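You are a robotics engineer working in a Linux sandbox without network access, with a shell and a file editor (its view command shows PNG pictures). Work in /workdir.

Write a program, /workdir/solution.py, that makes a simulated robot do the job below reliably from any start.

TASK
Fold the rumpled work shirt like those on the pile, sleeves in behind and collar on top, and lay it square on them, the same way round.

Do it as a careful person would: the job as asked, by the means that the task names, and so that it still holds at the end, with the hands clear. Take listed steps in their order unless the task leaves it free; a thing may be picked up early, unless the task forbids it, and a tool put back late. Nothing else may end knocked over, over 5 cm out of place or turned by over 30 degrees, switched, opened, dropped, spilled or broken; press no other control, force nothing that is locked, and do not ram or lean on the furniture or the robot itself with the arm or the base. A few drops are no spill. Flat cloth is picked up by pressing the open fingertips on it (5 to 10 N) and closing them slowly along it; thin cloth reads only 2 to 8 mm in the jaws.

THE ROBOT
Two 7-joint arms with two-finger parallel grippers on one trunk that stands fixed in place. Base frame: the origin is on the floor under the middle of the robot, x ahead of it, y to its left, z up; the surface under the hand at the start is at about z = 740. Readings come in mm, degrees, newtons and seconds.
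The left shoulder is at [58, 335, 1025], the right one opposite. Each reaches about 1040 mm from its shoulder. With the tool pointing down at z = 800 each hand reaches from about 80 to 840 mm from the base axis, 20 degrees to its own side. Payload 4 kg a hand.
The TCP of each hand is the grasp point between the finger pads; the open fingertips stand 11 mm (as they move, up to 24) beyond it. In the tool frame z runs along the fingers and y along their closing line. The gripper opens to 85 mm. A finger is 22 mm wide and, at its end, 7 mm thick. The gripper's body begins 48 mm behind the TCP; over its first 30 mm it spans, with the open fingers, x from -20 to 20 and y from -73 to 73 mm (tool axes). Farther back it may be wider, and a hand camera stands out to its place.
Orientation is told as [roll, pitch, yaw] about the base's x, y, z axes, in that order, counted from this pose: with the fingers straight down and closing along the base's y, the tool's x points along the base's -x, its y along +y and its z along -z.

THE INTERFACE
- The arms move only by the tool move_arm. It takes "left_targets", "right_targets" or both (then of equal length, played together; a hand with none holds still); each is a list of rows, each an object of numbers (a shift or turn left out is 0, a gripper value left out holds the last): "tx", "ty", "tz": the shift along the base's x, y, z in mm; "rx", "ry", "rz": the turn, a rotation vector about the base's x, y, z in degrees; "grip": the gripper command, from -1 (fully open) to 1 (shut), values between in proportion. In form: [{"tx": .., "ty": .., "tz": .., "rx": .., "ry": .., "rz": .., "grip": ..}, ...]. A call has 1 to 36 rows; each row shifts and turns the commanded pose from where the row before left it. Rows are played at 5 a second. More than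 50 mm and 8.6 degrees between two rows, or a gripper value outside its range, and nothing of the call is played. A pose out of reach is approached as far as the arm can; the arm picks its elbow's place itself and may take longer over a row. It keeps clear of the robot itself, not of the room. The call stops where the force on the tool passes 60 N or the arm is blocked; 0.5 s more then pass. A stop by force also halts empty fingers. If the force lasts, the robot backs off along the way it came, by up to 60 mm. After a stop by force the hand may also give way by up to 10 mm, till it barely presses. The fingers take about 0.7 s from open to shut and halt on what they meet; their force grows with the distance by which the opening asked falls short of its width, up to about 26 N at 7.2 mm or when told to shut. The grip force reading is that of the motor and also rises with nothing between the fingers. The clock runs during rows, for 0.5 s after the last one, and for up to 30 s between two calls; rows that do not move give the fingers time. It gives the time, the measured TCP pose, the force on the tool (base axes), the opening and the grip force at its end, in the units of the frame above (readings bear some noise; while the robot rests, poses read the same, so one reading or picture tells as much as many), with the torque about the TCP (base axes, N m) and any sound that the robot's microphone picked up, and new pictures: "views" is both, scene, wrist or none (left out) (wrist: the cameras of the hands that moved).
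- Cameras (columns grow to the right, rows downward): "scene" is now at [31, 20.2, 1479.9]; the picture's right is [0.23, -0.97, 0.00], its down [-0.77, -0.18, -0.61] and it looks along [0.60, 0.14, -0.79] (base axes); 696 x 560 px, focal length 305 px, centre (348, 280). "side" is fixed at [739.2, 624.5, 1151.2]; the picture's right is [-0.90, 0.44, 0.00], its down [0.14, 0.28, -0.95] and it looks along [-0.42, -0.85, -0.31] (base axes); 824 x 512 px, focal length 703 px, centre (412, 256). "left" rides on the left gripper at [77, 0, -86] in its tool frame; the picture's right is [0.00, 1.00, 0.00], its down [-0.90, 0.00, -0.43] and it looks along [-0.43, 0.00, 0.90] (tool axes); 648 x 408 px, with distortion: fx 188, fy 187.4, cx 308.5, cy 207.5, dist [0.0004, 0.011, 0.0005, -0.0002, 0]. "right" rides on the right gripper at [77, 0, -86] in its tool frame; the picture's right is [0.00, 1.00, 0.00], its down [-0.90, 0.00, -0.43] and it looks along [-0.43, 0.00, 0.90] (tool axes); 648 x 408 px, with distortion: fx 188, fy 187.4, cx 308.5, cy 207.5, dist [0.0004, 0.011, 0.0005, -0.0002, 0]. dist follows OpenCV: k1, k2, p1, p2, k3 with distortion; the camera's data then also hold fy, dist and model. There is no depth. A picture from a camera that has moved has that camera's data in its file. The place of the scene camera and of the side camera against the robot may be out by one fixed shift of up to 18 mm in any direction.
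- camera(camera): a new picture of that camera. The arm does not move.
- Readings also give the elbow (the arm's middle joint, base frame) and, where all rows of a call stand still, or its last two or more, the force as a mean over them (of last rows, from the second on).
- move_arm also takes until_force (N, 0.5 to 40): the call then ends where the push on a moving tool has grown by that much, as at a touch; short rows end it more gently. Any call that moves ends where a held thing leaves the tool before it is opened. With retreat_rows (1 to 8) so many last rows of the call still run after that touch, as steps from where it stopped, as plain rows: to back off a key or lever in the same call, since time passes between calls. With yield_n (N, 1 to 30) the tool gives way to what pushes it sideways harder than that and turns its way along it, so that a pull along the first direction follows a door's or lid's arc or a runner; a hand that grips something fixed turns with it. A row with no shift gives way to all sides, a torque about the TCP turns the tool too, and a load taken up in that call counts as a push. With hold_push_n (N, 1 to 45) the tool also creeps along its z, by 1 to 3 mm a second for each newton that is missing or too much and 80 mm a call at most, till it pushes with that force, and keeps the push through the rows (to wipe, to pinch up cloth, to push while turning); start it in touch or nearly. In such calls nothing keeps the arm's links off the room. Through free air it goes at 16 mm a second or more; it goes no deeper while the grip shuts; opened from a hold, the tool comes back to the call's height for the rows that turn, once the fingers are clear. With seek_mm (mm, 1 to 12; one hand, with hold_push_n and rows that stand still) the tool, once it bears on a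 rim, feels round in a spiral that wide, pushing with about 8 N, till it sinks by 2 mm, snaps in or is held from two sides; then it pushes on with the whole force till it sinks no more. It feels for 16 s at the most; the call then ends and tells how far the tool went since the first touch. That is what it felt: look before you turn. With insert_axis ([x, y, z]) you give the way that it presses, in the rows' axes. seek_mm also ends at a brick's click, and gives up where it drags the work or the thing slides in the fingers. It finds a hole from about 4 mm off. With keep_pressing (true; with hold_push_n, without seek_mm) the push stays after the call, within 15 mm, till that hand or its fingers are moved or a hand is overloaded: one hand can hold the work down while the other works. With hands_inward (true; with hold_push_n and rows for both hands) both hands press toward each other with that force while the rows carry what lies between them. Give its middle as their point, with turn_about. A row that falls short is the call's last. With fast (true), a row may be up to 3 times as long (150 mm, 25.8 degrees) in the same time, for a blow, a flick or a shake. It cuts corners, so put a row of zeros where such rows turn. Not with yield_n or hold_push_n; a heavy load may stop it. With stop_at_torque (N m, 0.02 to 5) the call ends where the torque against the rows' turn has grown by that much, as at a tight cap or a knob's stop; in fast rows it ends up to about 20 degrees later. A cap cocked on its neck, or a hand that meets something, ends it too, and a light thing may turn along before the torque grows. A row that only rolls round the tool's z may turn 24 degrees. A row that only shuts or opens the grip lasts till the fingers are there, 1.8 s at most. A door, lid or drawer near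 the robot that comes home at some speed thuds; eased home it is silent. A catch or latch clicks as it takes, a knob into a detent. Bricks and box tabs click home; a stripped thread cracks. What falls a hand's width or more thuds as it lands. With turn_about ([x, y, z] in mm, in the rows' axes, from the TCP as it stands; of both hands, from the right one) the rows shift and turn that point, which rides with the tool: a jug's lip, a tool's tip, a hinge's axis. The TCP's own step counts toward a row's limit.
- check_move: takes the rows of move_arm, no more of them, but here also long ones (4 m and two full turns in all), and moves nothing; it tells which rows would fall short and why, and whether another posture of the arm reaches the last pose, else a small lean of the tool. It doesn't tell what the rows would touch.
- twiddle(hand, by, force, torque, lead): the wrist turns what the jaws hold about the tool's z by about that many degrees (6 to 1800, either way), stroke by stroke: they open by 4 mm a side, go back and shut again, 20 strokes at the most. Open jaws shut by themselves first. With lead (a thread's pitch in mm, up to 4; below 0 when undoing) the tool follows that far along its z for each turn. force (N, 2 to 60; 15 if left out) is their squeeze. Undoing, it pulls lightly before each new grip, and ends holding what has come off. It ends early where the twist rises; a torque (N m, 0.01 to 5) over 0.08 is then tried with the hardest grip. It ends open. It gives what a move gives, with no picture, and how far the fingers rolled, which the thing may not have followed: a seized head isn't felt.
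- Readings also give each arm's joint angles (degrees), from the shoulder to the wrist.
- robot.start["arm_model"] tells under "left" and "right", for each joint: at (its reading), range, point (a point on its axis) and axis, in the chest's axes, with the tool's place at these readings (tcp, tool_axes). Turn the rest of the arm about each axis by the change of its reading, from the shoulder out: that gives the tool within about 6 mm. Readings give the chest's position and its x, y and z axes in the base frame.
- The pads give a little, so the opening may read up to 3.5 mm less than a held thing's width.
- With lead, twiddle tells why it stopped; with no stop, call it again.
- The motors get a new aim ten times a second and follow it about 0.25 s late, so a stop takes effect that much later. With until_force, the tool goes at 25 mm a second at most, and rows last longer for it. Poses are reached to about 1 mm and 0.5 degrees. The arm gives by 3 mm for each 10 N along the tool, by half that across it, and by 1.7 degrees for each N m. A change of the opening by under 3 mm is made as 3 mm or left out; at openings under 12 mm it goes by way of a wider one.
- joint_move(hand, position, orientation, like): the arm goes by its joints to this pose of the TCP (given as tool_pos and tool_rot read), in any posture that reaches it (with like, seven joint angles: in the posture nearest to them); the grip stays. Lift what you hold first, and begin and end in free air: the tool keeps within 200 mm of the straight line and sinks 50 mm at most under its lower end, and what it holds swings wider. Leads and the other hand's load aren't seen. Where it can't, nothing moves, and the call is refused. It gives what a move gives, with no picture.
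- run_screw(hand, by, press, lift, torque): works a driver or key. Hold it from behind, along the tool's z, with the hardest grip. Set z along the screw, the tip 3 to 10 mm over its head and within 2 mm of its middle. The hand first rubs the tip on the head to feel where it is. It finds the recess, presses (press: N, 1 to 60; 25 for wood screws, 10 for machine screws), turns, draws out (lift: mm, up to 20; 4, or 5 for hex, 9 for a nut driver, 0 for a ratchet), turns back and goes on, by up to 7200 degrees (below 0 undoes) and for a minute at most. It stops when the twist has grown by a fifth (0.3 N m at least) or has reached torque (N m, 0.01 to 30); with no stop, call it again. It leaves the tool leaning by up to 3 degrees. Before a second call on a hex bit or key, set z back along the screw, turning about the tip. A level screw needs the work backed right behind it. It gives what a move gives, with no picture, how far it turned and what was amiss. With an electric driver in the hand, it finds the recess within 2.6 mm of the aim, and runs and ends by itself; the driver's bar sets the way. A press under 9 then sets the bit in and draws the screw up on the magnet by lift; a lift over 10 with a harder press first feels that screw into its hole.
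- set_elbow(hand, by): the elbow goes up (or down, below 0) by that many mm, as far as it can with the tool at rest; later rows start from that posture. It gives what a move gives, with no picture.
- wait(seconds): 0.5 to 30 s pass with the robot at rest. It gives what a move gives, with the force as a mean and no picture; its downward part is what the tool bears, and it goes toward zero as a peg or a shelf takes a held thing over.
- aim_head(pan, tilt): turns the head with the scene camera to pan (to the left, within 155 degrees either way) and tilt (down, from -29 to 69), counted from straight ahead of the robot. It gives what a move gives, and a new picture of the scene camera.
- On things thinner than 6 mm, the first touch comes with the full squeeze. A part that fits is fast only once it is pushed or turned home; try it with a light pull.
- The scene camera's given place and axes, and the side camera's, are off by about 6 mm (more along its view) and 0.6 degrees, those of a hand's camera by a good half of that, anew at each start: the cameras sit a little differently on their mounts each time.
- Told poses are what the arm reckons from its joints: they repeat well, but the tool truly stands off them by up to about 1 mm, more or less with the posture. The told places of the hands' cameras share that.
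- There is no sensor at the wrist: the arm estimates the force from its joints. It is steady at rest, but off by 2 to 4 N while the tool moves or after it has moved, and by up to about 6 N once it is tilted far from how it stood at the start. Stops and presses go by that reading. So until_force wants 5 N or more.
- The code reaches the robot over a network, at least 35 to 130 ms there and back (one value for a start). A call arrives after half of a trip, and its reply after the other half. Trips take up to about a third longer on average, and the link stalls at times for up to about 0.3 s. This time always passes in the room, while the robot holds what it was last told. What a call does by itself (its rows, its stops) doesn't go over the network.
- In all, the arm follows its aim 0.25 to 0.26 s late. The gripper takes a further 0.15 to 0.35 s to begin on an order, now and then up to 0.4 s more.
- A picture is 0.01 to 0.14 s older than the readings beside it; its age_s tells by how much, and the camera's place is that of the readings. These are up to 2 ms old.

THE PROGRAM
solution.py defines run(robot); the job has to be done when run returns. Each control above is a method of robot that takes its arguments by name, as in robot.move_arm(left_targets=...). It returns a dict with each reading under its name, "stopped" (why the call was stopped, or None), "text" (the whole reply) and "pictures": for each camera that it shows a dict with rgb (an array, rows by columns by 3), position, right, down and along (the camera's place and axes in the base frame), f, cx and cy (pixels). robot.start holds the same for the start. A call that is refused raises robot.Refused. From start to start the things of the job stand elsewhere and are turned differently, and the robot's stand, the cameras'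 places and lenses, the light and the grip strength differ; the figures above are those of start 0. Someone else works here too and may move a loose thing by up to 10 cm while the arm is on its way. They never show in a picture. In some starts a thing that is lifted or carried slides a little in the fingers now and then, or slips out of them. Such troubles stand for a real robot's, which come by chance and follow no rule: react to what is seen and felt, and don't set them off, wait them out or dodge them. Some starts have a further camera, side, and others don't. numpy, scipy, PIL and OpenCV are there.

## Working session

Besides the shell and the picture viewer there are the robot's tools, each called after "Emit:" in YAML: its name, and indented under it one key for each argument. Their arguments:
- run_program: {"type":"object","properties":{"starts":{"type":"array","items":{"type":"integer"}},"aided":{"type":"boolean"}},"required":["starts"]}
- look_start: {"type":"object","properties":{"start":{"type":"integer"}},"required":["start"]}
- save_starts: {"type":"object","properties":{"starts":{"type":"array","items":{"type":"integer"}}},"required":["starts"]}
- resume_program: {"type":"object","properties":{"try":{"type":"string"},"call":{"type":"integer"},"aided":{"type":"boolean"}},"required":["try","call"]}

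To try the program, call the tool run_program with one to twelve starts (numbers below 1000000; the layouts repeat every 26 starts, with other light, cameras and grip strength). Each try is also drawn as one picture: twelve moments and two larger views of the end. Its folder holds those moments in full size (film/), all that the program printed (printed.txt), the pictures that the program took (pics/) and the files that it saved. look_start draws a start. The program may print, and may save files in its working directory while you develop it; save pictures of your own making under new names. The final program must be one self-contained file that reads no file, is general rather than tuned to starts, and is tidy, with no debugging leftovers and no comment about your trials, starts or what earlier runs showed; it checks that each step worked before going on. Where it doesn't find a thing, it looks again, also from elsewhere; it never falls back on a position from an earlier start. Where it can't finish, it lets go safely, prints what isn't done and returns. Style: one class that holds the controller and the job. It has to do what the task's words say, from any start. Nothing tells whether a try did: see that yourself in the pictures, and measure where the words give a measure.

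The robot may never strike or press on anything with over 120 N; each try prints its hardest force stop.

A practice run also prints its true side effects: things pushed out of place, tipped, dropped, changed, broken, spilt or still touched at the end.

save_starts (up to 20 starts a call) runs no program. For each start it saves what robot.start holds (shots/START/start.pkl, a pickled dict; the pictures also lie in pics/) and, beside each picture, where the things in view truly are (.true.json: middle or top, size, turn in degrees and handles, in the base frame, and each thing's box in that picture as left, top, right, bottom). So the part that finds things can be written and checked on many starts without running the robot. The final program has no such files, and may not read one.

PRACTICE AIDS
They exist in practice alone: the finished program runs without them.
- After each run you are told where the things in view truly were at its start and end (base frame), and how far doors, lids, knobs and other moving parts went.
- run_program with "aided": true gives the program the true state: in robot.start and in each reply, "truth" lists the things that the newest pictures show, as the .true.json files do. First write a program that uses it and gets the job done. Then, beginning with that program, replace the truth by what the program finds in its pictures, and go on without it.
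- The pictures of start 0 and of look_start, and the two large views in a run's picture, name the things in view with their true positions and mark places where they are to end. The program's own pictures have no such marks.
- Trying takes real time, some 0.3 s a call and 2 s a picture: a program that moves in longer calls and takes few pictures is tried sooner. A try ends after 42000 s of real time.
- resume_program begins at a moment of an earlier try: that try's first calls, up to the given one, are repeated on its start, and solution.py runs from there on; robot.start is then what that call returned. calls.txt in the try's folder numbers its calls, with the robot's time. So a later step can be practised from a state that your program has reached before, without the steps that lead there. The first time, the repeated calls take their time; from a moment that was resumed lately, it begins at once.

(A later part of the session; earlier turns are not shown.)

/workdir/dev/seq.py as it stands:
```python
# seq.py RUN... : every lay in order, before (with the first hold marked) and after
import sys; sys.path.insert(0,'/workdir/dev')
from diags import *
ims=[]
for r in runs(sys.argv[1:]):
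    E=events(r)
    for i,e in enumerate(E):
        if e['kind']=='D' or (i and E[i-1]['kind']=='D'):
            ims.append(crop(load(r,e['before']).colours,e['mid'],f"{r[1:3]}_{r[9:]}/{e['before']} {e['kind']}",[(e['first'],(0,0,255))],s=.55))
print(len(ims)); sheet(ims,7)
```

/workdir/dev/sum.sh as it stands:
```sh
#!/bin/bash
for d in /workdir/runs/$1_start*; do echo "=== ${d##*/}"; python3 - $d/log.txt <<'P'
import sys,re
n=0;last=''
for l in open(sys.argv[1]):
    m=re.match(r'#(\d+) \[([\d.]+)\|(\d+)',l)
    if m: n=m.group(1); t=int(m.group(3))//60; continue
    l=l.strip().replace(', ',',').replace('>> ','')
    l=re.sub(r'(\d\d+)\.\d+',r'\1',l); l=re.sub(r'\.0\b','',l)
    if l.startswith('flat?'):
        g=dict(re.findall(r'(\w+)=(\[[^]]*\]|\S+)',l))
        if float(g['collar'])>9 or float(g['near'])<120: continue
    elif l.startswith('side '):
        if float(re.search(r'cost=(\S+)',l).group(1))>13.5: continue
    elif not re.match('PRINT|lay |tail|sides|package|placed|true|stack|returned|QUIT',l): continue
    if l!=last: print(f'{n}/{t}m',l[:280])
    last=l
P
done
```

View /workdir/view/g.png

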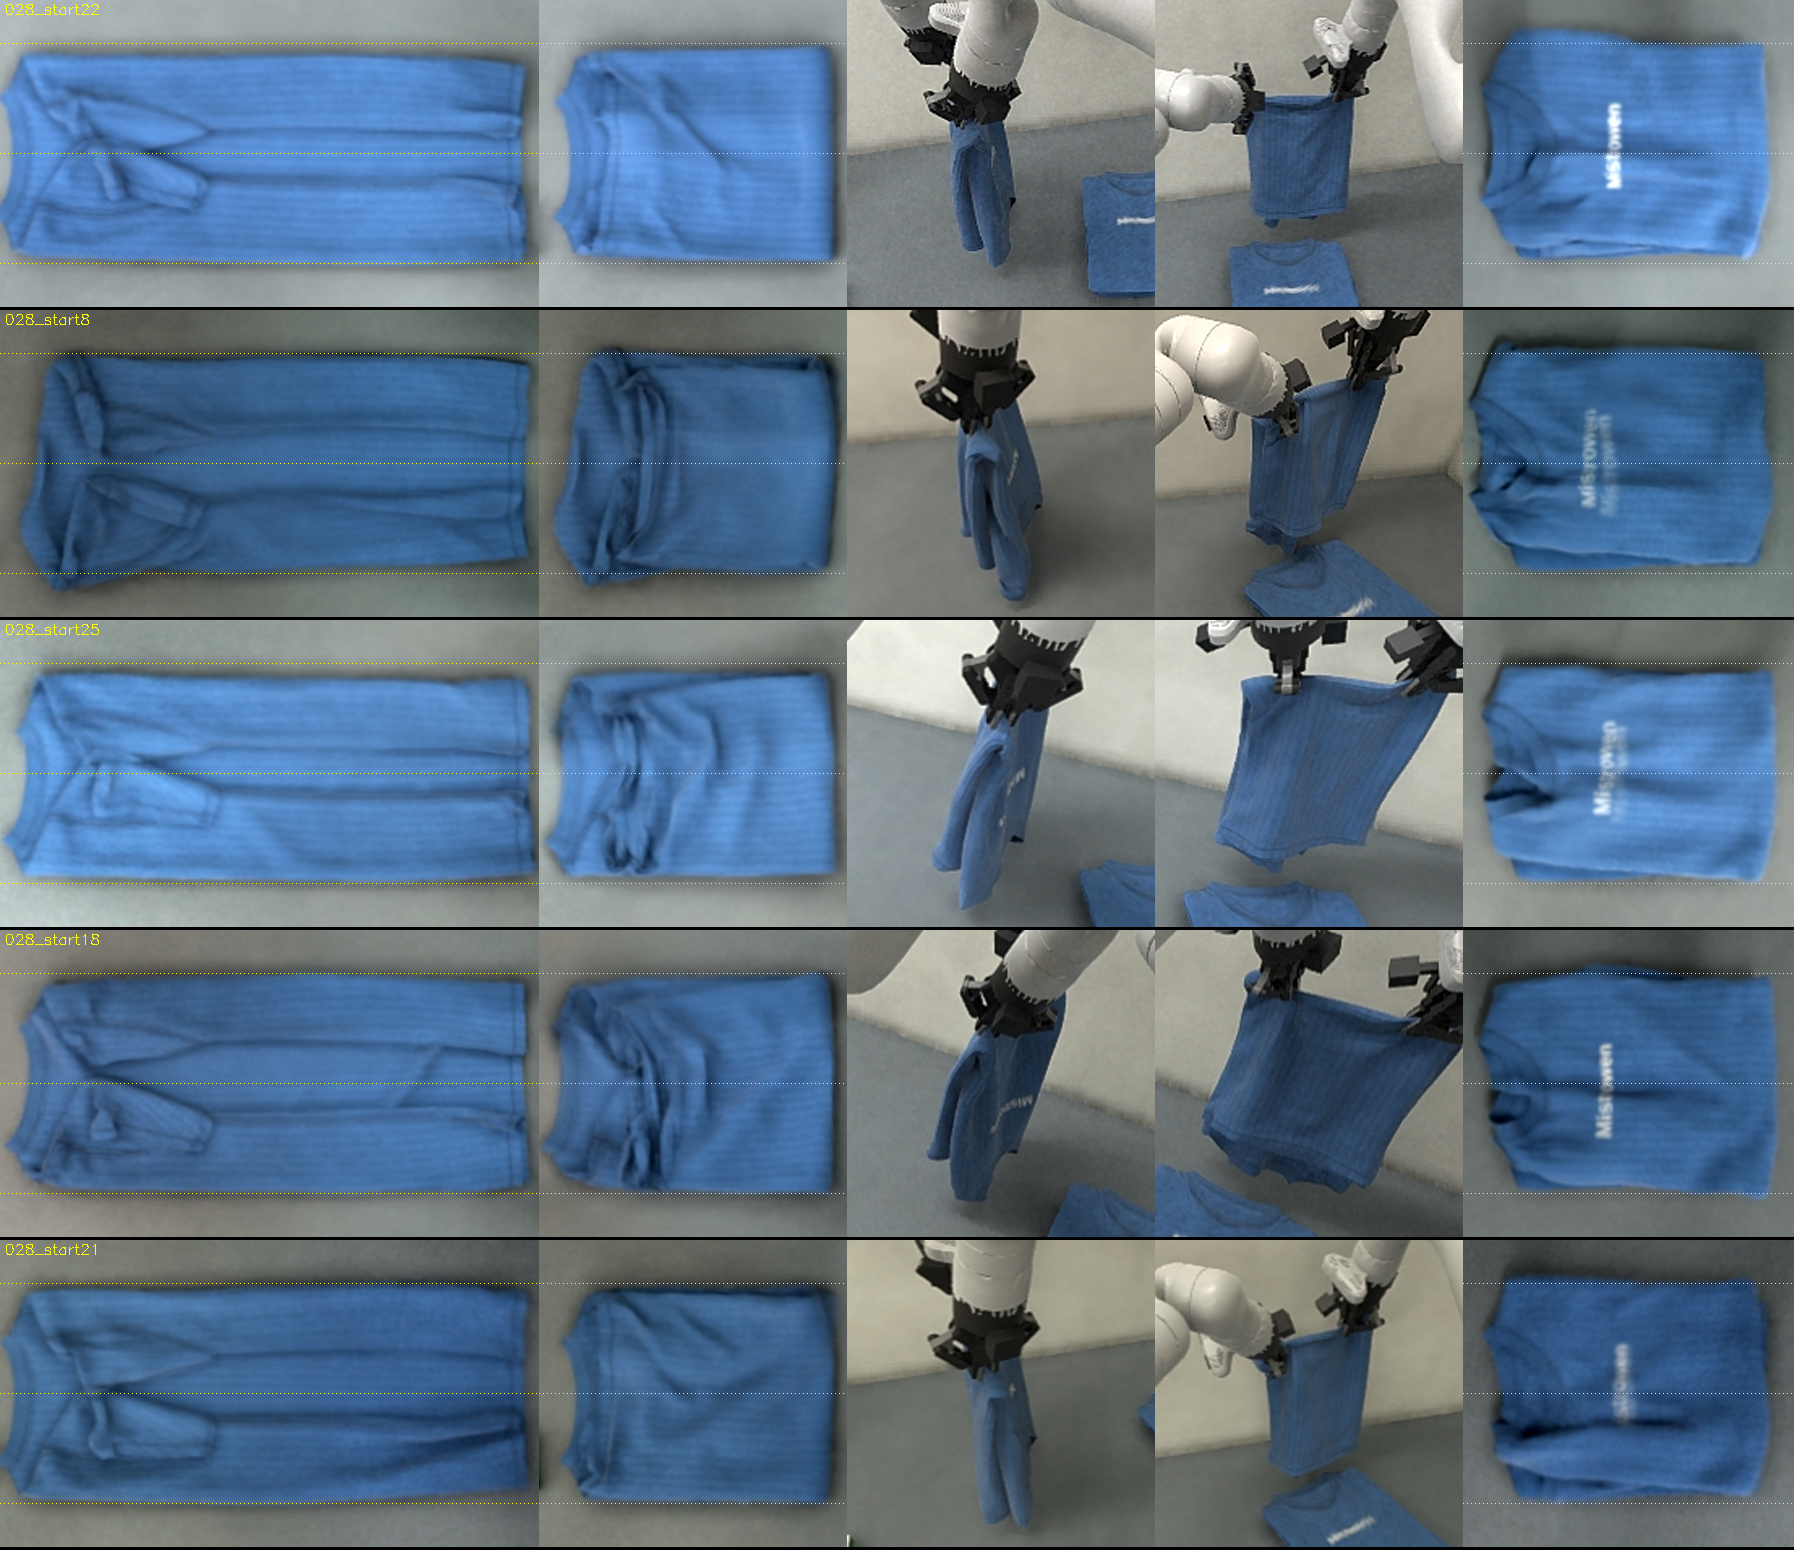

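View /workdir/view/h.png

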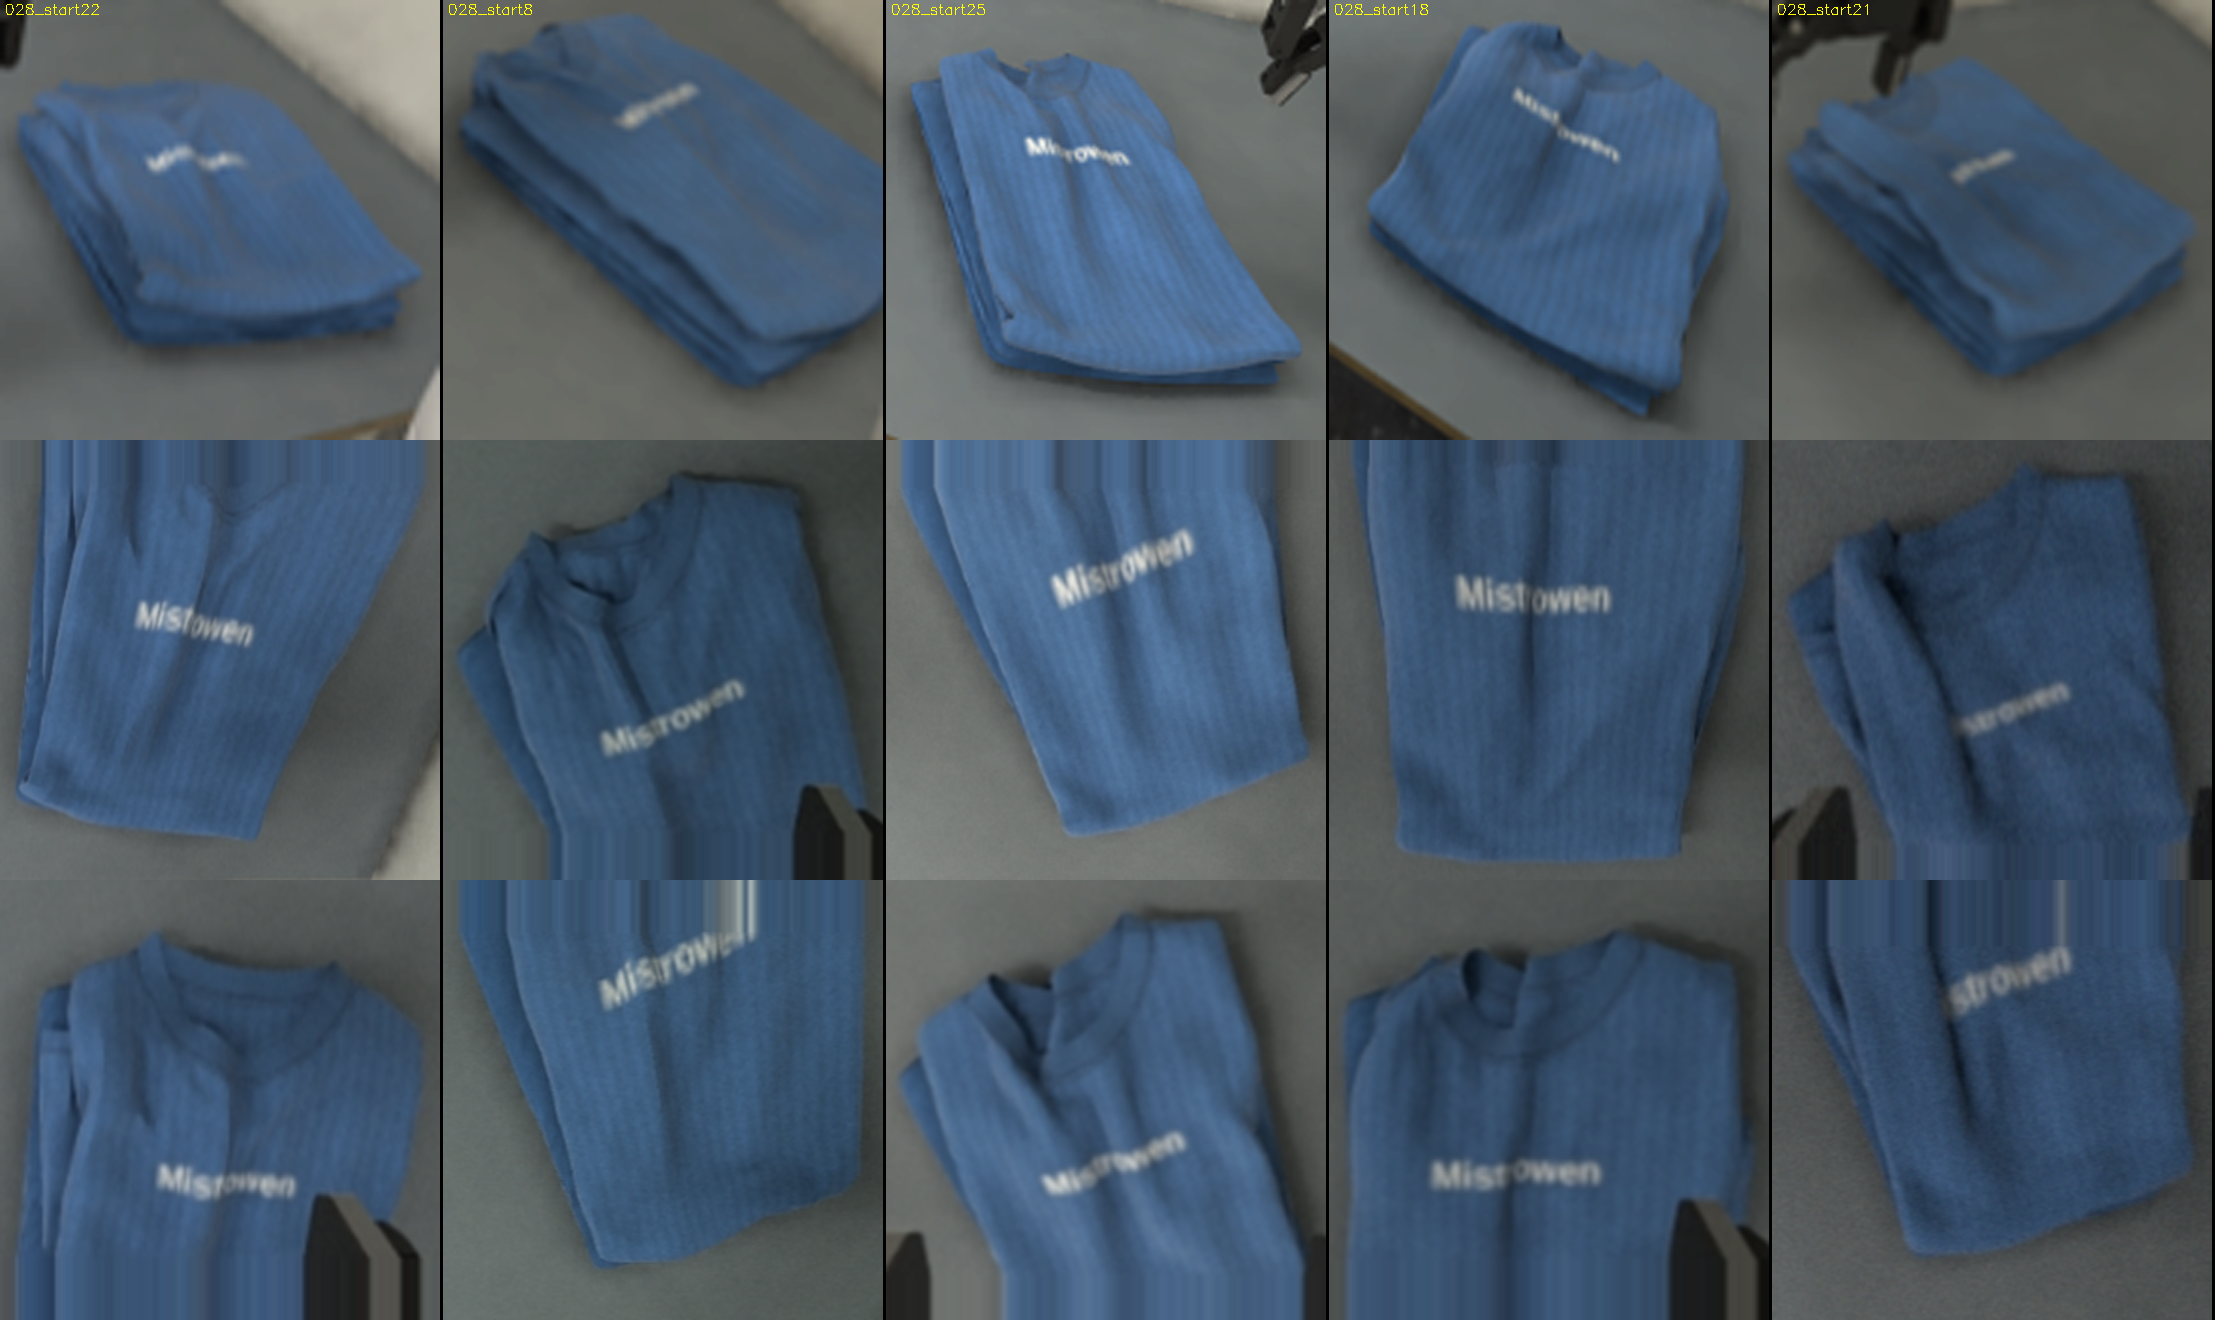

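```bash
cd /workdir; dev/sum.sh 028 | cut -c1-200 | grep -v "true\|package\|placed"; awk '{print $1,$2,$3,$9,$10,$16,$17}' runs/028_start6/log.txt | grep "^#" | sed -n 30,170p | awk '{printf "%s %s %s %s | ", $1,$3,$5,$7; if(NR%4==0) print ""}' | cut -c1-260
```

```text
=== 028_start18
44/14m tail y=170 tail=[605,296] half=326
49/20m flat? pose=[988,352,130] collar=4.7 length=529 skew=11 hem=23 near=247 far=-116 up=0 creases=0.008 excess=[60,-177]
49/20m side sign=-1 pose=[1043,291,133] cost=4.5 expected=1 up=0
54/25m lay held=[[-252,561],[-218,14]] span=550 fold=0 back=[163,157]
59/30m flat? pose=[628,137,93] collar=1.4 length=650 skew=2.8 hem=3.1 near=235 far=232 up=1 creases=0.008 excess=[109,93]
64/34m lay held=[[-248,565],[-228,21]] span=562 fold=1 back=[163,157]
71/41m flat? pose=[655,142,89] collar=1.5 length=642 skew=3.8 hem=0.593 near=236 far=137 up=0 creases=0.05 excess=[0.323,0.022]
81/45m sides held=[[-314,533],[-229,12]] stops=[-45,-86] pose=[655,142,89] error=[-1.4,-1.2] edges=[[-136,131],[-137,138],[-139,142],[-139,139],[-136,131]] neck=[-3.1,643]
89/53m PRINT The folded shirt measures 277 by 374 mm.
95/58m stack pose=[666,161,87] held=[[74,36],[-75,34]] hang=329
104/68m PRINT On the pile it overhangs by 14 mm,and its print is 26 mm out of place.
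110/69m PRINT The shirt lies folded on the pile.
=== 028_start21
43/14m tail y=-199 tail=[547,-119] half=344
48/21m flat? pose=[992,-235,136] collar=3.9 length=628 skew=0.215 hem=1.8 near=222 far=-166 up=0 creases=0 excess=[94,-223]
48/21m side sign=-1 pose=[1017,-229,139] cost=11 expected=1 up=0
54/23m lay held=[[-250,549],[-249,44]] span=550 fold=0 back=[163,157]
60/29m flat? pose=[602,-377,91] collar=1.3 length=652 skew=0.039 hem=2.5 near=234 far=232 up=1 creases=0.029 excess=[104,92]
66/32m lay held=[[-262,568],[-228,19]] span=562 fold=1 back=[163,157]
73/39m flat? pose=[598,-365,89] collar=1.2 length=665 skew=1.4 hem=0.462 near=242 far=137 up=0 creases=0 excess=[2.6,4.3]
84/43m sides held=[[-316,545],[-229,7.8]] stops=[-41,-82] pose=[598,-365,89] error=[1.4,-7.4] edges=[[-124,137],[-132,144],[-140,140],[-140,134],[-135,136]] neck=[-8,661]
93/50m PRINT The folded shirt measures 276 by 350 mm.
110/55m stack pose=[598,-45,89] held=[[75,33],[-76,35]] hang=305
119/66m PRINT On the pile it overhangs by 14 mm,and its print is 16 mm out of place.
135/68m returned pose=[626,-586,15] home=[626,-586,14]
137/68m PRINT The shirt lies folded on the pile.
=== 028_start22
43/13m tail y=-208 tail=[622,-131] half=351
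48/19m side sign=-1 pose=[1079,-240,140] cost=11 expected=1 up=0
53/21m lay held=[[-248,553],[-255,45]] span=550 fold=0 back=[163,157]
59/27m flat? pose=[689,-380,92] collar=1.6 length=638 skew=0.407 hem=1.1 near=237 far=225 up=1 creases=0.047 excess=[103,87]
65/28m lay held=[[-251,555],[-228,13]] span=562 fold=1 back=[163,157]
72/34m flat? pose=[712,-380,90] collar=1.3 length=667 skew=1.8 hem=0.906 near=242 far=130 up=0 creases=0.006 excess=[-5,-6.1]
81/40m sides held=[[-328,545],[-229,13]] stops=[-36,-92] pose=[712,-380,90] error=[-4.1,-1.6] edges=[[-140,120],[-142,125],[-140,127],[-138,125],[-134,127]] neck=[-3.7,664]
89/46m PRINT The folded shirt measures 272 by 358 mm.
125/51m stack pose=[706,-61,88] held=[[75,34],[-92,33]] hang=312
133/63m PRINT On the pile it overhangs by 23 mm,and its print is 15 mm out of place.
148/66m returned pose=[644,-757,-8.4] home=[649,-759,-8.1]
150/66m PRINT The shirt lies folded on the pile.
=== 028_start25
47/14m tail y=156 tail=[548,280] half=328
52/21m flat? pose=[958,178,133] collar=4.5 length=579 skew=9.8 hem=13 near=252 far=-158 up=0 creases=0.007 excess=[90,-215]
52/21m side sign=-1 pose=[983,139,134] cost=4.4 expected=1 up=0
59/23m lay held=[[-254,560],[-221,9]] span=550 fold=0 back=[163,157]
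64/29m flat? pose=[598,-23,92] collar=1.3 length=656 skew=0.731 hem=2 near=237 far=234 up=1 creases=0.004 excess=[105,92]
71/30m lay held=[[-257,574],[-229,18]] span=562 fold=1 back=[163,157]
77/36m flat? pose=[608,-11,90] collar=1.8 length=651 skew=4 hem=0.616 near=244 far=130 up=0 creases=0.01 excess=[-2.6,-10]
87/43m sides held=[[-316,542],[-230,7.9]] stops=[-46,-95] pose=[608,-11,90] error=[-8,-8.3] edges=[[-132,122],[-138,122],[-138,124],[-133,126],[-131,130]] neck=[-12,647]
97/50m PRINT The folded shirt measures 262 by 368 mm.
105/53m stack pose=[610,5.9,88] held=[[74,32],[-74,32]] hang=322
114/64m PRINT On the pile it overhangs by 3 mm,and its print is 26 mm out of place.
120/64m PRINT The shirt lies folded on the pile.
=== 028_start6
43/15m tail y=-310 tail=[545,-131] half=300
48/21m flat? pose=[688,-388,71] collar=7.1 length=580 skew=6.6 hem=12 near=168 far=55 up=0 creases=0.031 excess=[-121,-22]
48/21m side sign=1 pose=[908,196,261] cost=8.4 expected=0 up=0
62/31m tail y=-310 tail=[513,-277] half=360
67/37m flat? pose=[936,-313,138] collar=1.7 length=578 skew=4.5 hem=10 near=251 far=-167 up=1 creases=0.014 excess=[129,-228]
67/37m side sign=-1 pose=[976,-357,140] cost=5.7 expected=1 up=1
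73/39m lay held=[[-252,559],[-223,34]] span=550 fold=0 back=[163,157]
79/45m side sign=-1 pose=[654,-472,96] cost=11 expected=0 up=0
94/53m tail y=-310 tail=[520,-359] half=360
113/66m tail y=-310 tail=[470,-279] half=360
118/70m flat? pose=[630,-447,79] collar=6 length=659 skew=1.1 hem=3.2 near=241 far=146 up=1 creases=0.048 excess=[-24,56]
123/71m lay held=[[-266,575],[-228,22]] span=562 fold=1 back=[163,157]
129/75m flat? pose=[616,-486,91] collar=2.2 length=660 skew=0.663 hem=1.7 near=232 far=132 up=0 creases=0 excess=[8.4,-0.7]
139/78m sides held=[[-288,533],[-229,16]] stops=[-63,-87] pose=[616,-486,91] error=[10,-2.2] edges=[[-133,132],[-139,141],[-140,144],[-145,144],[-151,151]] neck=[-5,660]
147/83m PRINT The folded shirt measures 292 by 351 mm.
164/87m stack pose=[606,-160,89] held=[[73,28],[-99,35]] hang=305
166/91m QUIT
=== 028_start8
40/18m tail y=-152 tail=[516,-43] half=335
45/25m flat? pose=[926,-178,134] collar=1.9 length=613 skew=0.572 hem=2.4 near=232 far=-154 up=0 creases=0 excess=[108,-214]
45/25m side sign=-1 pose=[957,-188,137] cost=10 expected=1 up=0
49/26m lay held=[[-244,554],[-242,40]] span=550 fold=0 back=[163,157]
54/32m flat? pose=[595,-317,88] collar=1 length=651 skew=0.821 hem=0.724 near=239 far=229 up=1 creases=0.041 excess=[81,94]
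58/36m lay held=[[-253,562],[-228,12]] span=562 fold=1 back=[163,157]
64/42m flat? pose=[577,-320,89] collar=5 length=641 skew=6.2 hem=0.977 near=233 far=145 up=0 creases=0.001 excess=[4.4,8.2]
72/47m sides held=[[-311,523],[-229,14]] stops=[-44,-78] pose=[577,-320,89] error=[3.9,-6] edges=[[-124,135],[-131,140],[-134,139],[-138,133],[-155,138]] neck=[-6.5,632]
81/54m PRINT The folded shirt measures 280 by 360 mm.
97/58m stack pose=[582,-30,91] held=[[74,29],[-75,34]] hang=314
106/70m PRINT On the pile it overhangs by 18 mm,and its print is 48 mm out of place.
122/72m returned pose=[537,-709,20] home=[537,-710,19]
124/72m PRINT The shirt lies folded on the pile.
#30 scan<survey(3) j3,7:-2,-23 j3,7:15,7 | #31 raise_elbows<scan(0) j3,7:-2,-23 j3,7:15,7 | #32 park<lay_by_diagonal(5) j3,7:-2,-23 j3,7:14,38 | #33 approach<pinch(2) j3,7:-29,7 j3,7:14,38 | 
#34 raise_elbows<approach(0) j3,7:-20,9 j3,7:14,38 | #35 approach<pinch(6) j3,7:-13,-29 j3,7:14,38 | #36 raise_elbows<approach(0) j3,7:-13,-29 j3,7:14,38 | #37 pinch<take(8) j3,7:-12,-31 j3,7:14,38 | 
#38 lay_by_diagonal<spread(13) j3,7:-13,-62 j3,7:14,38 | #39 lay_by_diagonal<spread(12) j3,7:-12,-34 j3,7:12,28 | #40 pinch_tail<lay_by_diagonal(0) j3,7:-12,-34 j3,7:12,28 | #41 approach<pinch(1) j3,7:-12,-34 j3,7:11,30 | 
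#42 approach<pinch(6) j3,7:-14,-35 j3,7:2,-18 | #43 pinch<pinch_tail(6) j3,7:-14,-35 j3,7:2,-18 | #44 lay<lay_by_diagonal(12) j3,7:-10,-33 j3,7:11,16 | #45 lay<lay_by_diagonal(19) j3,7:-6,-15 j3,7:19,15 | 
#46 release<lay(5) j3,7:-6,-14 j3,7:19,16 | #47 scan<survey(4) j3,7:-7,-24 j3,7:22,9 | #48 scan<survey(3) j3,7:-9,-38 j3,7:21,6 | #49 park<lay_by_diagonal(4) j3,7:-9,-38 j3,7:33,48 | 
#50 approach<pinch(3) j3,7:-47,-7 j3,7:33,48 | #51 raise_elbows<approach(0) j3,7:-40,-4 j3,7:33,48 | #52 approach<pinch(5) j3,7:-27,-19 j3,7:33,48 | #53 raise_elbows<approach(0) j3,7:-24,-18 j3,7:33,48 | 
#54 pinch<take(6) j3,7:-22,-17 j3,7:33,48 | #55 lay_by_diagonal<spread(13) j3,7:-19,-62 j3,7:33,48 | #56 lay_by_diagonal<spread(12) j3,7:-20,-37 j3,7:30,33 | #57 pinch_tail<lay_by_diagonal(0) j3,7:-20,-37 j3,7:30,33 | 
#58 approach<pinch(1) j3,7:-20,-37 j3,7:28,42 | #59 raise_elbows<approach(0) j3,7:-20,-37 j3,7:28,42 | #60 approach<pinch(4) j3,7:-20,-37 j3,7:21,16 | #61 raise_elbows<approach(0) j3,7:-20,-37 j3,7:21,16 | 
#62 pinch<pinch_tail(6) j3,7:-20,-37 j3,7:17,19 | #63 lay<lay_by_diagonal(11) j3,7:-7,-18 j3,7:23,31 | #64 lay<lay_by_diagonal(19) j3,7:-7,-11 j3,7:33,31 | #65 release<lay(5) j3,7:-7,-9 j3,7:32,33 | 
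#66 scan<survey(4) j3,7:-7,-24 j3,7:38,13 | #67 scan<survey(3) j3,7:-10,-38 j3,7:41,9 | #68 approach<pinch(5) j3,7:-67,37 j3,7:39,33 | #69 raise_elbows<approach(0) j3,7:-21,55 j3,7:39,33 | 
#70 approach<pinch(6) j3,7:-18,30 j3,7:31,53 | #71 raise_elbows<approach(0) j3,7:-8,35 j3,7:31,53 | #72 raise_elbows<approach(0) j3,7:-8,35 j3,7:30,53 | #73 pinch<take(6) j3,7:-8,34 j3,7:28,50 | 
#74 lay<lay_by_side(13) j3,7:-6,74 j3,7:4,6 | #75 lay<lay_by_side(21) j3,7:-2,104 j3,7:35,17 | #76 release<lay(5) j3,7:-3,106 j3,7:34,17 | #77 scan<survey(7) j3,7:32,-14 j3,7:37,13 | 
#78 scan<survey(3) j3,7:34,-25 j3,7:41,9 | #79 raise_elbows<scan(0) j3,7:8,-33 j3,7:41,9 | #80 park<lay_by_diagonal(4) j3,7:8,-33 j3,7:48,48 | #81 approach<pinch(2) j3,7:-20,-6 j3,7:48,48 | 
#82 raise_elbows<approach(0) j3,7:-20,-6 j3,7:48,48 | #83 approach<pinch(6) j3,7:-16,19 j3,7:48,48 | #84 raise_elbows<approach(0) j3,7:-3,24 j3,7:48,48 | #85 pinch<take(6) j3,7:-2,23 j3,7:48,48 | 
#86 park<lay_by_diagonal(2) j3,7:-2,23 j3,7:48,48 | #87 lay_by_diagonal<spread(14) j3,7:3,-55 j3,7:48,48 | #88 lay_by_diagonal<spread(11) j3,7:4,-30 j3,7:48,40 | #89 pinch_tail<lay_by_diagonal(0) j3,7:4,-30 j3,7:48,40 | 
#90 approach<pinch(1) j3,7:4,-30 j3,7:50,31 | #91 raise_elbows<approach(0) j3,7:4,-30 j3,7:39,27 | #92 approach<pinch(4) j3,7:4,-30 j3,7:30,12 | #93 raise_elbows<approach(0) j3,7:4,-30 j3,7:22,7 | 
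#94 pinch<pinch_tail(6) j3,7:4,-30 j3,7:18,10 | #95 lay<lay_by_diagonal(11) j3,7:2,-33 j3,7:21,15 | #96 lay<lay_by_diagonal(19) j3,7:13,-5 j3,7:27,10 | #97 release<lay(5) j3,7:13,-3 j3,7:26,11 | 
#98 scan<survey(4) j3,7:13,-19 j3,7:28,10 | #99 scan<survey(3) j3,7:11,-31 j3,7:28,7 | #100 park<lay_by_diagonal(4) j3,7:11,-31 j3,7:39,44 | #101 approach<pinch(3) j3,7:57,-66 j3,7:39,44 | 
#102 raise_elbows<approach(0) j3,7:26,-77 j3,7:39,44 | #103 approach<pinch(4) j3,7:22,-69 j3,7:39,44 | #104 raise_elbows<approach(0) j3,7:13,-74 j3,7:39,44 | #105 pinch<take(6) j3,7:12,-73 j3,7:39,44 | 
#106 park<lay_by_diagonal(2) j3,7:12,-73 j3,7:39,44 | #107 lay_by_diagonal<spread(13) j3,7:4,-55 j3,7:39,44 | #108 lay_by_diagonal<spread(11) j3,7:5,-29 j3,7:37,36 | #109 pinch_tail<lay_by_diagonal(0) j3,7:5,-29 j3,7:37,36 | 
#110 approach<pinch(1) j3,7:5,-29 j3,7:41,25 | #111 raise_elbows<approach(0) j3,7:5,-29 j3,7:26,20 | #112 approach<pinch(4) j3,7:5,-29 j3,7:16,-9 | #113 pinch<pinch_tail(6) j3,7:5,-29 j3,7:12,-6 | 
#114 lay<lay_by_diagonal(11) j3,7:2,-33 j3,7:22,12 | #115 lay<lay_by_diagonal(19) j3,7:12,-5 j3,7:27,7 | #116 release<lay(5) j3,7:13,-4 j3,7:26,8 | #117 scan<survey(4) j3,7:12,-19 j3,7:27,10 | 
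#118 scan<survey(3) j3,7:13,-31 j3,7:27,7 | #119 approach<pinch(3) j3,7:16,-48 j3,7:71,-35 | #120 raise_elbows<approach(0) j3,7:16,-48 j3,7:51,-41 | #121 approach<pinch(4) j3,7:15,-29 j3,7:45,-17 | 
#122 raise_elbows<approach(0) j3,7:15,-29 j3,7:34,-24 | #123 pinch<take(6) j3,7:12,-27 j3,7:26,-16 | #124 lay<lay_by_side(11) j3,7:2,-75 j3,7:5,-42 | #125 lay<lay_by_side(21) j3,7:14,-34 j3,7:39,-29 | 
#126 fold_over<lay(8) j3,7:16,-35 j3,7:40,-15 | #127 release<lay(5) j3,7:17,-35 j3,7:43,-15 | #128 scan<survey(3) j3,7:13,-19 j3,7:36,13 | #129 scan<survey(3) j3,7:11,-31 j3,7:39,9 | 
#130 approach<pinch(7) j3,7:-59,64 j3,7:43,-31 | #131 raise_elbows<approach(0) j3,7:-18,80 j3,7:43,-31 | #132 approach<pinch(4) j3,7:-17,61 j3,7:42,8 | #133 raise_elbows<approach(0) j3,7:-17,61 j3,7:33,2 | 
#134 pinch<take(6) j3,7:-13,56 j3,7:22,12 | #135 fold_over<fold_side(10) j3,7:-14,80 j3,7:25,-2 | #136 release<fold_side(5) j3,7:-16,84 j3,7:30,-8 | #137 scan<survey(7) j3,7:32,-15 j3,7:22,8 | 
#138 scan<survey(3) j3,7:34,-24 j3,7:21,6 | #139 raise_elbows<scan(0) j3,7:34,-24 j3,7:21,6 | #140 approach<pinch(3) j3,7:-8,20 j3,7:21,7 | #141 approach<pinch(7) j3,7:4,-20 j3,7:20,22 | 
#142 raise_elbows<approach(0) j3,7:3,-20 j3,7:20,22 | #143 pinch<take(6) j3,7:0,-15 j3,7:20,24 | #144 fold_hem<fold_and_stack(15) j3,7:-11,16 j3,7:22,-25 | #145 release<fold_hem(5) j3,7:-16,22 j3,7:24,-26 | 
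#146 scan<survey(6) j3,7:-1,-22 j3,7:25,10 | #147 scan<survey(3) j3,7:-4,-36 j3,7:27,7 | #148 scan<view_pile(3) j3,7:-4,-36 j3,7:39,53 | #149 scan<view_pile(3) j3,7:-4,-36 j3,7:34,33 | 
#150 raise_elbows<scan(0) j3,7:-4,-36 j3,7:33,33 | #151 approach<slide_pile(4) j3,7:-4,-36 j3,7:42,-34 | #152 raise_elbows<approach(0) j3,7:-4,-36 j3,7:41,-34 | #153 approach<slide_pile(5) j3,7:-4,-36 j3,7:41,-11 | 
#154 raise_elbows<approach(0) j3,7:-4,-36 j3,7:26,-17 | #155 slide_pile<fetch_pile(4) j3,7:-4,-36 j3,7:25,-18 | #156 slide_pile<fetch_pile(2) j3,7:-4,-36 j3,7:24,-18 | #157 slide_pile<fetch_pile(22) j3,7:-4,-36 j3,7:21,-27 | 
#158 park<view_pile(2) j3,7:-4,-34 j3,7:21,-27 | #159 scan<view_pile(4) j3,7:-4,-34 j3,7:6,16 | #160 scan<view_pile(3) j3,7:-4,-34 j3,7:7,24 | #161 approach<pinch_layers(2) j3,7:-7,-15 j3,7:5,43 | 
#162 approach<pinch_layers(5) j3,7:0,-32 j3,7:-12,24 | #163 pinch_layers<take(4) j3,7:1,-33 j3,7:-12,23 | #164 pinch_layers<take(4) j3,7:87,-14 j3,7:-23,28 | #165 stack<fold_and_stack(15) j3,7:80,5 j3,7:16,-7 | 
#166 stack<fold_and_stack(26) j3,7:81,-117 j3,7:17,117 | 
```

```bash
cd /workdir; python dev/seq.py 028_start6 028_start8 028_start18; sed -n '/^#60 /,/^#100 /p' runs/028_start6/log.txt | cut -c1-230
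```

```text
10
#60 [143.7|1667] approach<pinch(4) L[484, 68, 1160] w3.6 t3 F1 j3,7:-20,-37 R[514, -277, 845] w43.9 t0 F0 j3,7:21,16 
#61 [144.5|1689] raise_elbows<approach(0) L[484, 68, 1160] w3.6 t3 F1 j3,7:-20,-37 R[514, -278, 845] w43.9 t0 F0 j3,7:21,16  right hand out of reach, approached as far as the arm can: row 1
#62 [151.3|1881] pinch<pinch_tail(6) L[484, 68, 1160] w3.6 t3 F2 j3,7:-20,-37 R[513, -277, 771] w3.1 t0 F2 j3,7:17,19 
   >> tail y=-310.0 tail=[513.8, -277.2] half=360.0
#63 [154.3|1966] lay<lay_by_diagonal(11) L[262, 210, 1310] w3.6 t23 F3 j3,7:-7,-18 R[262, -510, 1310] w3.1 t21 F4 j3,7:23,31 
#64 [158.7|2103] lay<lay_by_diagonal(19) L[804, 210, 751] w3.6 t7 F5 j3,7:-7,-11 R[804, -510, 748] w3.1 t8 F1 j3,7:33,31 
#65 [162.4|2225] release<lay(5) L[841, 227, 837] w23.5 t15 F1 j3,7:-7,-9 R[842, -525, 836] w24.5 t18 F2 j3,7:32,33 
#66 [164.6|2235] scan<survey(4) L[682, 70, 1075] w85.2 t12 F2 j3,7:-7,-24 R[681, -350, 1076] w85.2 t8 F1 j3,7:38,13 
#67 [166.8|2241] scan<survey(3) L[425, 70, 1075] w85.2 t0 F2 j3,7:-10,-38 R[426, -350, 1077] w85.2 t0 F1 j3,7:41,9 
   >> watch off=[2.9, 4.6, -0.5] cost=5.3
     T [[801, -509, 743], [477, -219, 746], [828, 220, 765], [358, -284, 751]] neck [498, 68, 742] 0.59 780.0
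   >> flat? pose=[936.4, -313.9, 138.8] collar=1.7 length=578.8 skew=4.5 hem=10.2 near=251.7 far=-167.4 up=1.0 creases=0.014 excess=[129.8, -228.6]
   >> side sign=1.0 pose=[564.1, -492.4, 98.9] cost=23.9 expected=1.0 up=1.0
   >> side sign=-1.0 pose=[976.3, -357.4, 140.2] cost=5.7 expected=1.0 up=1.0
   >> hem pose=[583.4, -351.7, 77.6] cost=12.5 sleeve=[-142.7, 463.8]
#68 [170.2|2248] approach<pinch(5) L[424, 69, 1076] w43.9 t0 F1 j3,7:-67,37 R[425, -350, 1077] w43.9 t0 F3 j3,7:39,33 
#69 [172.6|2253] raise_elbows<approach(0) L[424, 69, 1076] w43.9 t0 F0 j3,7:-21,55 R[425, -350, 1077] w43.9 t0 F3 j3,7:39,33  left hand out of reach, approached as far as the arm can: row 1
#70 [175.5|2260] approach<pinch(6) L[385, -194, 846] w43.9 t0 F2 j3,7:-18,30 R[785, -517, 845] w43.9 t13 F2 j3,7:31,53 
#71 [176.7|2262] raise_elbows<approach(0) L[385, -194, 846] w43.9 t0 F3 j3,7:-8,35 R[785, -517, 845] w43.9 t13 F2 j3,7:31,53  left hand out of reach, approached as far as the arm can: row 1
#72 [178.1|2265] raise_elbows<approach(0) L[385, -194, 846] w43.9 t0 F3 j3,7:-8,35 R[785, -517, 845] w43.9 t13 F2 j3,7:30,53  right hand out of reach, approached as far as the arm can: row 1
#73 [180.9|2345] pinch<take(6) L[384, -193, 769] w3.1 t0 F3 j3,7:-8,34 R[806, -508, 771] w3.1 t12 F2 j3,7:28,50 
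   >> lay held=[[-252.9, 559.2], [-223.6, 34.3]] span=550.0 fold=0.0 back=[163.0, 157.0]
#74 [184.4|2452] lay<lay_by_side(13) L[239, 79, 1398] w3.1 t34 F2 j3,7:-6,74 R[240, -468, 1399] w3.1 t38 F5 j3,7:4,6 
#75 [189.2|2596] lay<lay_by_side(21) L[802, 78, 749] w3.1 t12 F3 j3,7:-2,104 R[804, -470, 749] w3.1 t7 F2 j3,7:35,17 
#76 [192.0|2674] release<lay(5) L[841, 96, 837] w24.0 t20 F3 j3,7:-3,106 R[842, -486, 839] w24.0 t17 F1 j3,7:34,17 
#77 [195.5|2708] scan<survey(7) L[681, 70, 1075] w85.2 t11 F2 j3,7:32,-14 R[680, -350, 1072] w85.2 t8 F1 j3,7:37,13 
#78 [197.7|2713] scan<survey(3) L[425, 70, 1075] w85.2 t0 F3 j3,7:34,-25 R[425, -350, 1075] w85.2 t0 F2 j3,7:41,9 
#79 [199.4|2717] raise_elbows<scan(0) L[425, 70, 1075] w85.2 t0 F0 j3,7:8,-33 R[425, -350, 1075] w85.2 t0 F0 j3,7:41,9  left hand out of reach, approached as far as the arm can: row 1
   >> watch off=[3.5, 4.9, -0.3] cost=5.4
     T [[863, -439, 742], [481, -323, 742], [268, -4, 747], [757, 62, 756]] neck [597, 164, 742] 0.8 773.0
   >> flat? pose=[662.8, -415.5, 98.2] collar=15.0 length=637.8 skew=0.998 hem=13.9 near=198.5 far=191.5 up=0.0 creases=0.023 excess=[94.9, 62.8]
   >> side sign=1.0 pose=[640.3, -481.7, 101.7] cost=15.3 expected=1.0 up=0.0
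   >> side sign=-1.0 pose=[654.9, -472.3, 96.4] cost=11.0 expected=0.0 up=0.0
   >> hem pose=[637.1, -413.3, 92.3] cost=8.7 sleeve=[-351.1, 449.9]
#80 [201.7|2723] park<lay_by_diagonal(4) L[425, 70, 1075] w85.2 t0 F1 j3,7:8,-33 R[440, -570, 1076] w85.2 t0 F1 j3,7:48,48 
#81 [204.0|2727] approach<pinch(2) L[424, 70, 1075] w43.7 t0 F2 j3,7:-20,-6 R[440, -570, 1076] w85.2 t0 F1 j3,7:48,48 
#82 [204.8|2729] raise_elbows<approach(0) L[424, 70, 1075] w43.7 t0 F2 j3,7:-20,-6 R[440, -570, 1076] w85.2 t0 F1 j3,7:48,48  left hand out of reach, approached as far as the arm can: row 1
#83 [206.8|2734] approach<pinch(6) L[800, 124, 844] w43.7 t17 F0 j3,7:-16,19 R[440, -570, 1076] w85.2 t0 F0 j3,7:48,48 
#84 [208.2|2737] raise_elbows<approach(0) L[799, 123, 843] w43.7 t17 F2 j3,7:-3,24 R[440, -570, 1076] w85.2 t0 F1 j3,7:48,48  left hand out of reach, approached as far as the arm can: row 1
#85 [211.7|2826] pinch<take(6) L[825, 106, 774] w3.1 t16 F2 j3,7:-2,23 R[440, -570, 1075] w85.2 t0 F2 j3,7:48,48 
#86 [213.4|2865] park<lay_by_diagonal(2) L[825, 105, 774] w3.1 t16 F2 j3,7:-2,23 R[439, -570, 1075] w85.2 t0 F2 j3,7:48,48 
#87 [217.5|2962] lay_by_diagonal<spread(14) L[485, -310, 1598] w3.1 t91 F3 j3,7:3,-55 R[439, -570, 1075] w85.2 t0 F1 j3,7:48,48 
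#88 [220.4|3027] lay_by_diagonal<spread(11) L[483, 70, 1160] w2.9 t3 F3 j3,7:4,-30 R[464, -509, 1030] w85.2 t0 F1 j3,7:48,40 
#89 [220.4|3029] pinch_tail<lay_by_diagonal(0) L[483, 70, 1160] w2.9 t3 F3 j3,7:4,-30 R[464, -509, 1030] w85.2 t0 F1 j3,7:48,40 
#90 [221.8|3055] approach<pinch(1) L[483, 70, 1160] w2.9 t2 F2 j3,7:4,-30 R[464, -509, 1030] w43.9 t0 F1 j3,7:50,31 
#91 [223.0|3082] raise_elbows<approach(0) L[483, 70, 1160] w2.9 t2 F3 j3,7:4,-30 R[464, -510, 1030] w43.9 t0 F2 j3,7:39,27  right hand out of reach, approached as far as the arm can: row 1
#92 [224.5|3114] approach<pinch(4) L[483, 70, 1160] w2.9 t2 F2 j3,7:4,-30 R[521, -359, 846] w43.9 t0 F3 j3,7:30,12 
#93 [225.6|3141] raise_elbows<approach(0) L[483, 70, 1160] w2.9 t2 F1 j3,7:4,-30 R[521, -359, 846] w43.9 t0 F0 j3,7:22,7  right hand out of reach, approached as far as the arm can: row 1
#94 [228.4|3214] pinch<pinch_tail(6) L[483, 70, 1160] w2.9 t2 F2 j3,7:4,-30 R[520, -359, 770] w4.3 t0 F2 j3,7:18,10 
   >> tail y=-310.0 tail=[520.3, -359.2] half=360.0
#95 [231.2|3283] lay<lay_by_diagonal(11) L[262, 209, 1310] w3.1 t24 F1 j3,7:2,-33 R[261, -510, 1310] w4.3 t21 F4 j3,7:21,15 
#96 [235.6|3392] lay<lay_by_diagonal(19) L[802, 209, 750] w3.1 t6 F4 j3,7:13,-5 R[806, -509, 750] w4.3 t8 F1 j3,7:27,10 
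#97 [239.2|3500] release<lay(5) L[841, 226, 838] w24.0 t15 F2 j3,7:13,-3 R[844, -525, 836] w24.5 t18 F2 j3,7:26,11 
#98 [241.9|3510] scan<survey(4) L[682, 69, 1075] w85.2 t12 F0 j3,7:13,-19 R[682, -350, 1077] w85.2 t8 F2 j3,7:28,10 
#99 [244.1|3516] scan<survey(3) L[425, 71, 1075] w85.2 t0 F0 j3,7:11,-31 R[425, -350, 1074] w85.2 t0 F1 j3,7:28,7 
   >> watch off=[2.9, 5.8, -0.7] cost=5.2
     T [[485, -297, 742], [860, -536, 742], [468, -266, 744], [748, 192, 754]] neck [620, 73, 742] 0.55 777.0
   >> flat? pose=[675.8, -418.2, 70.2] collar=9.8 length=595.6 skew=8.3 hem=12.2 near=205.3 far=53.0 up=0.0 creases=0.048 excess=[-146.2, -0.5]
   >> side sign=1.0 pose=[657.5, -586.7, 103.8] cost=27.9 expected=1.0 up=0.0
   >> side sign=-1.0 pose=[1051.5, -440.5, 134.2] cost=25.8 expected=1.0 up=0.0
   >> hem pose=[612.9, -397.2, 53.4] cost=99.0 sleeve=[-252.7, 553.7]
#100 [247.1|3523] park<lay_by_diagonal(4) L[425, 71, 1075] w85.2 t0 F1 j3,7:11,-31 R[440, -569, 1075] w85.2 t0 F1 j3,7:39,44 
```

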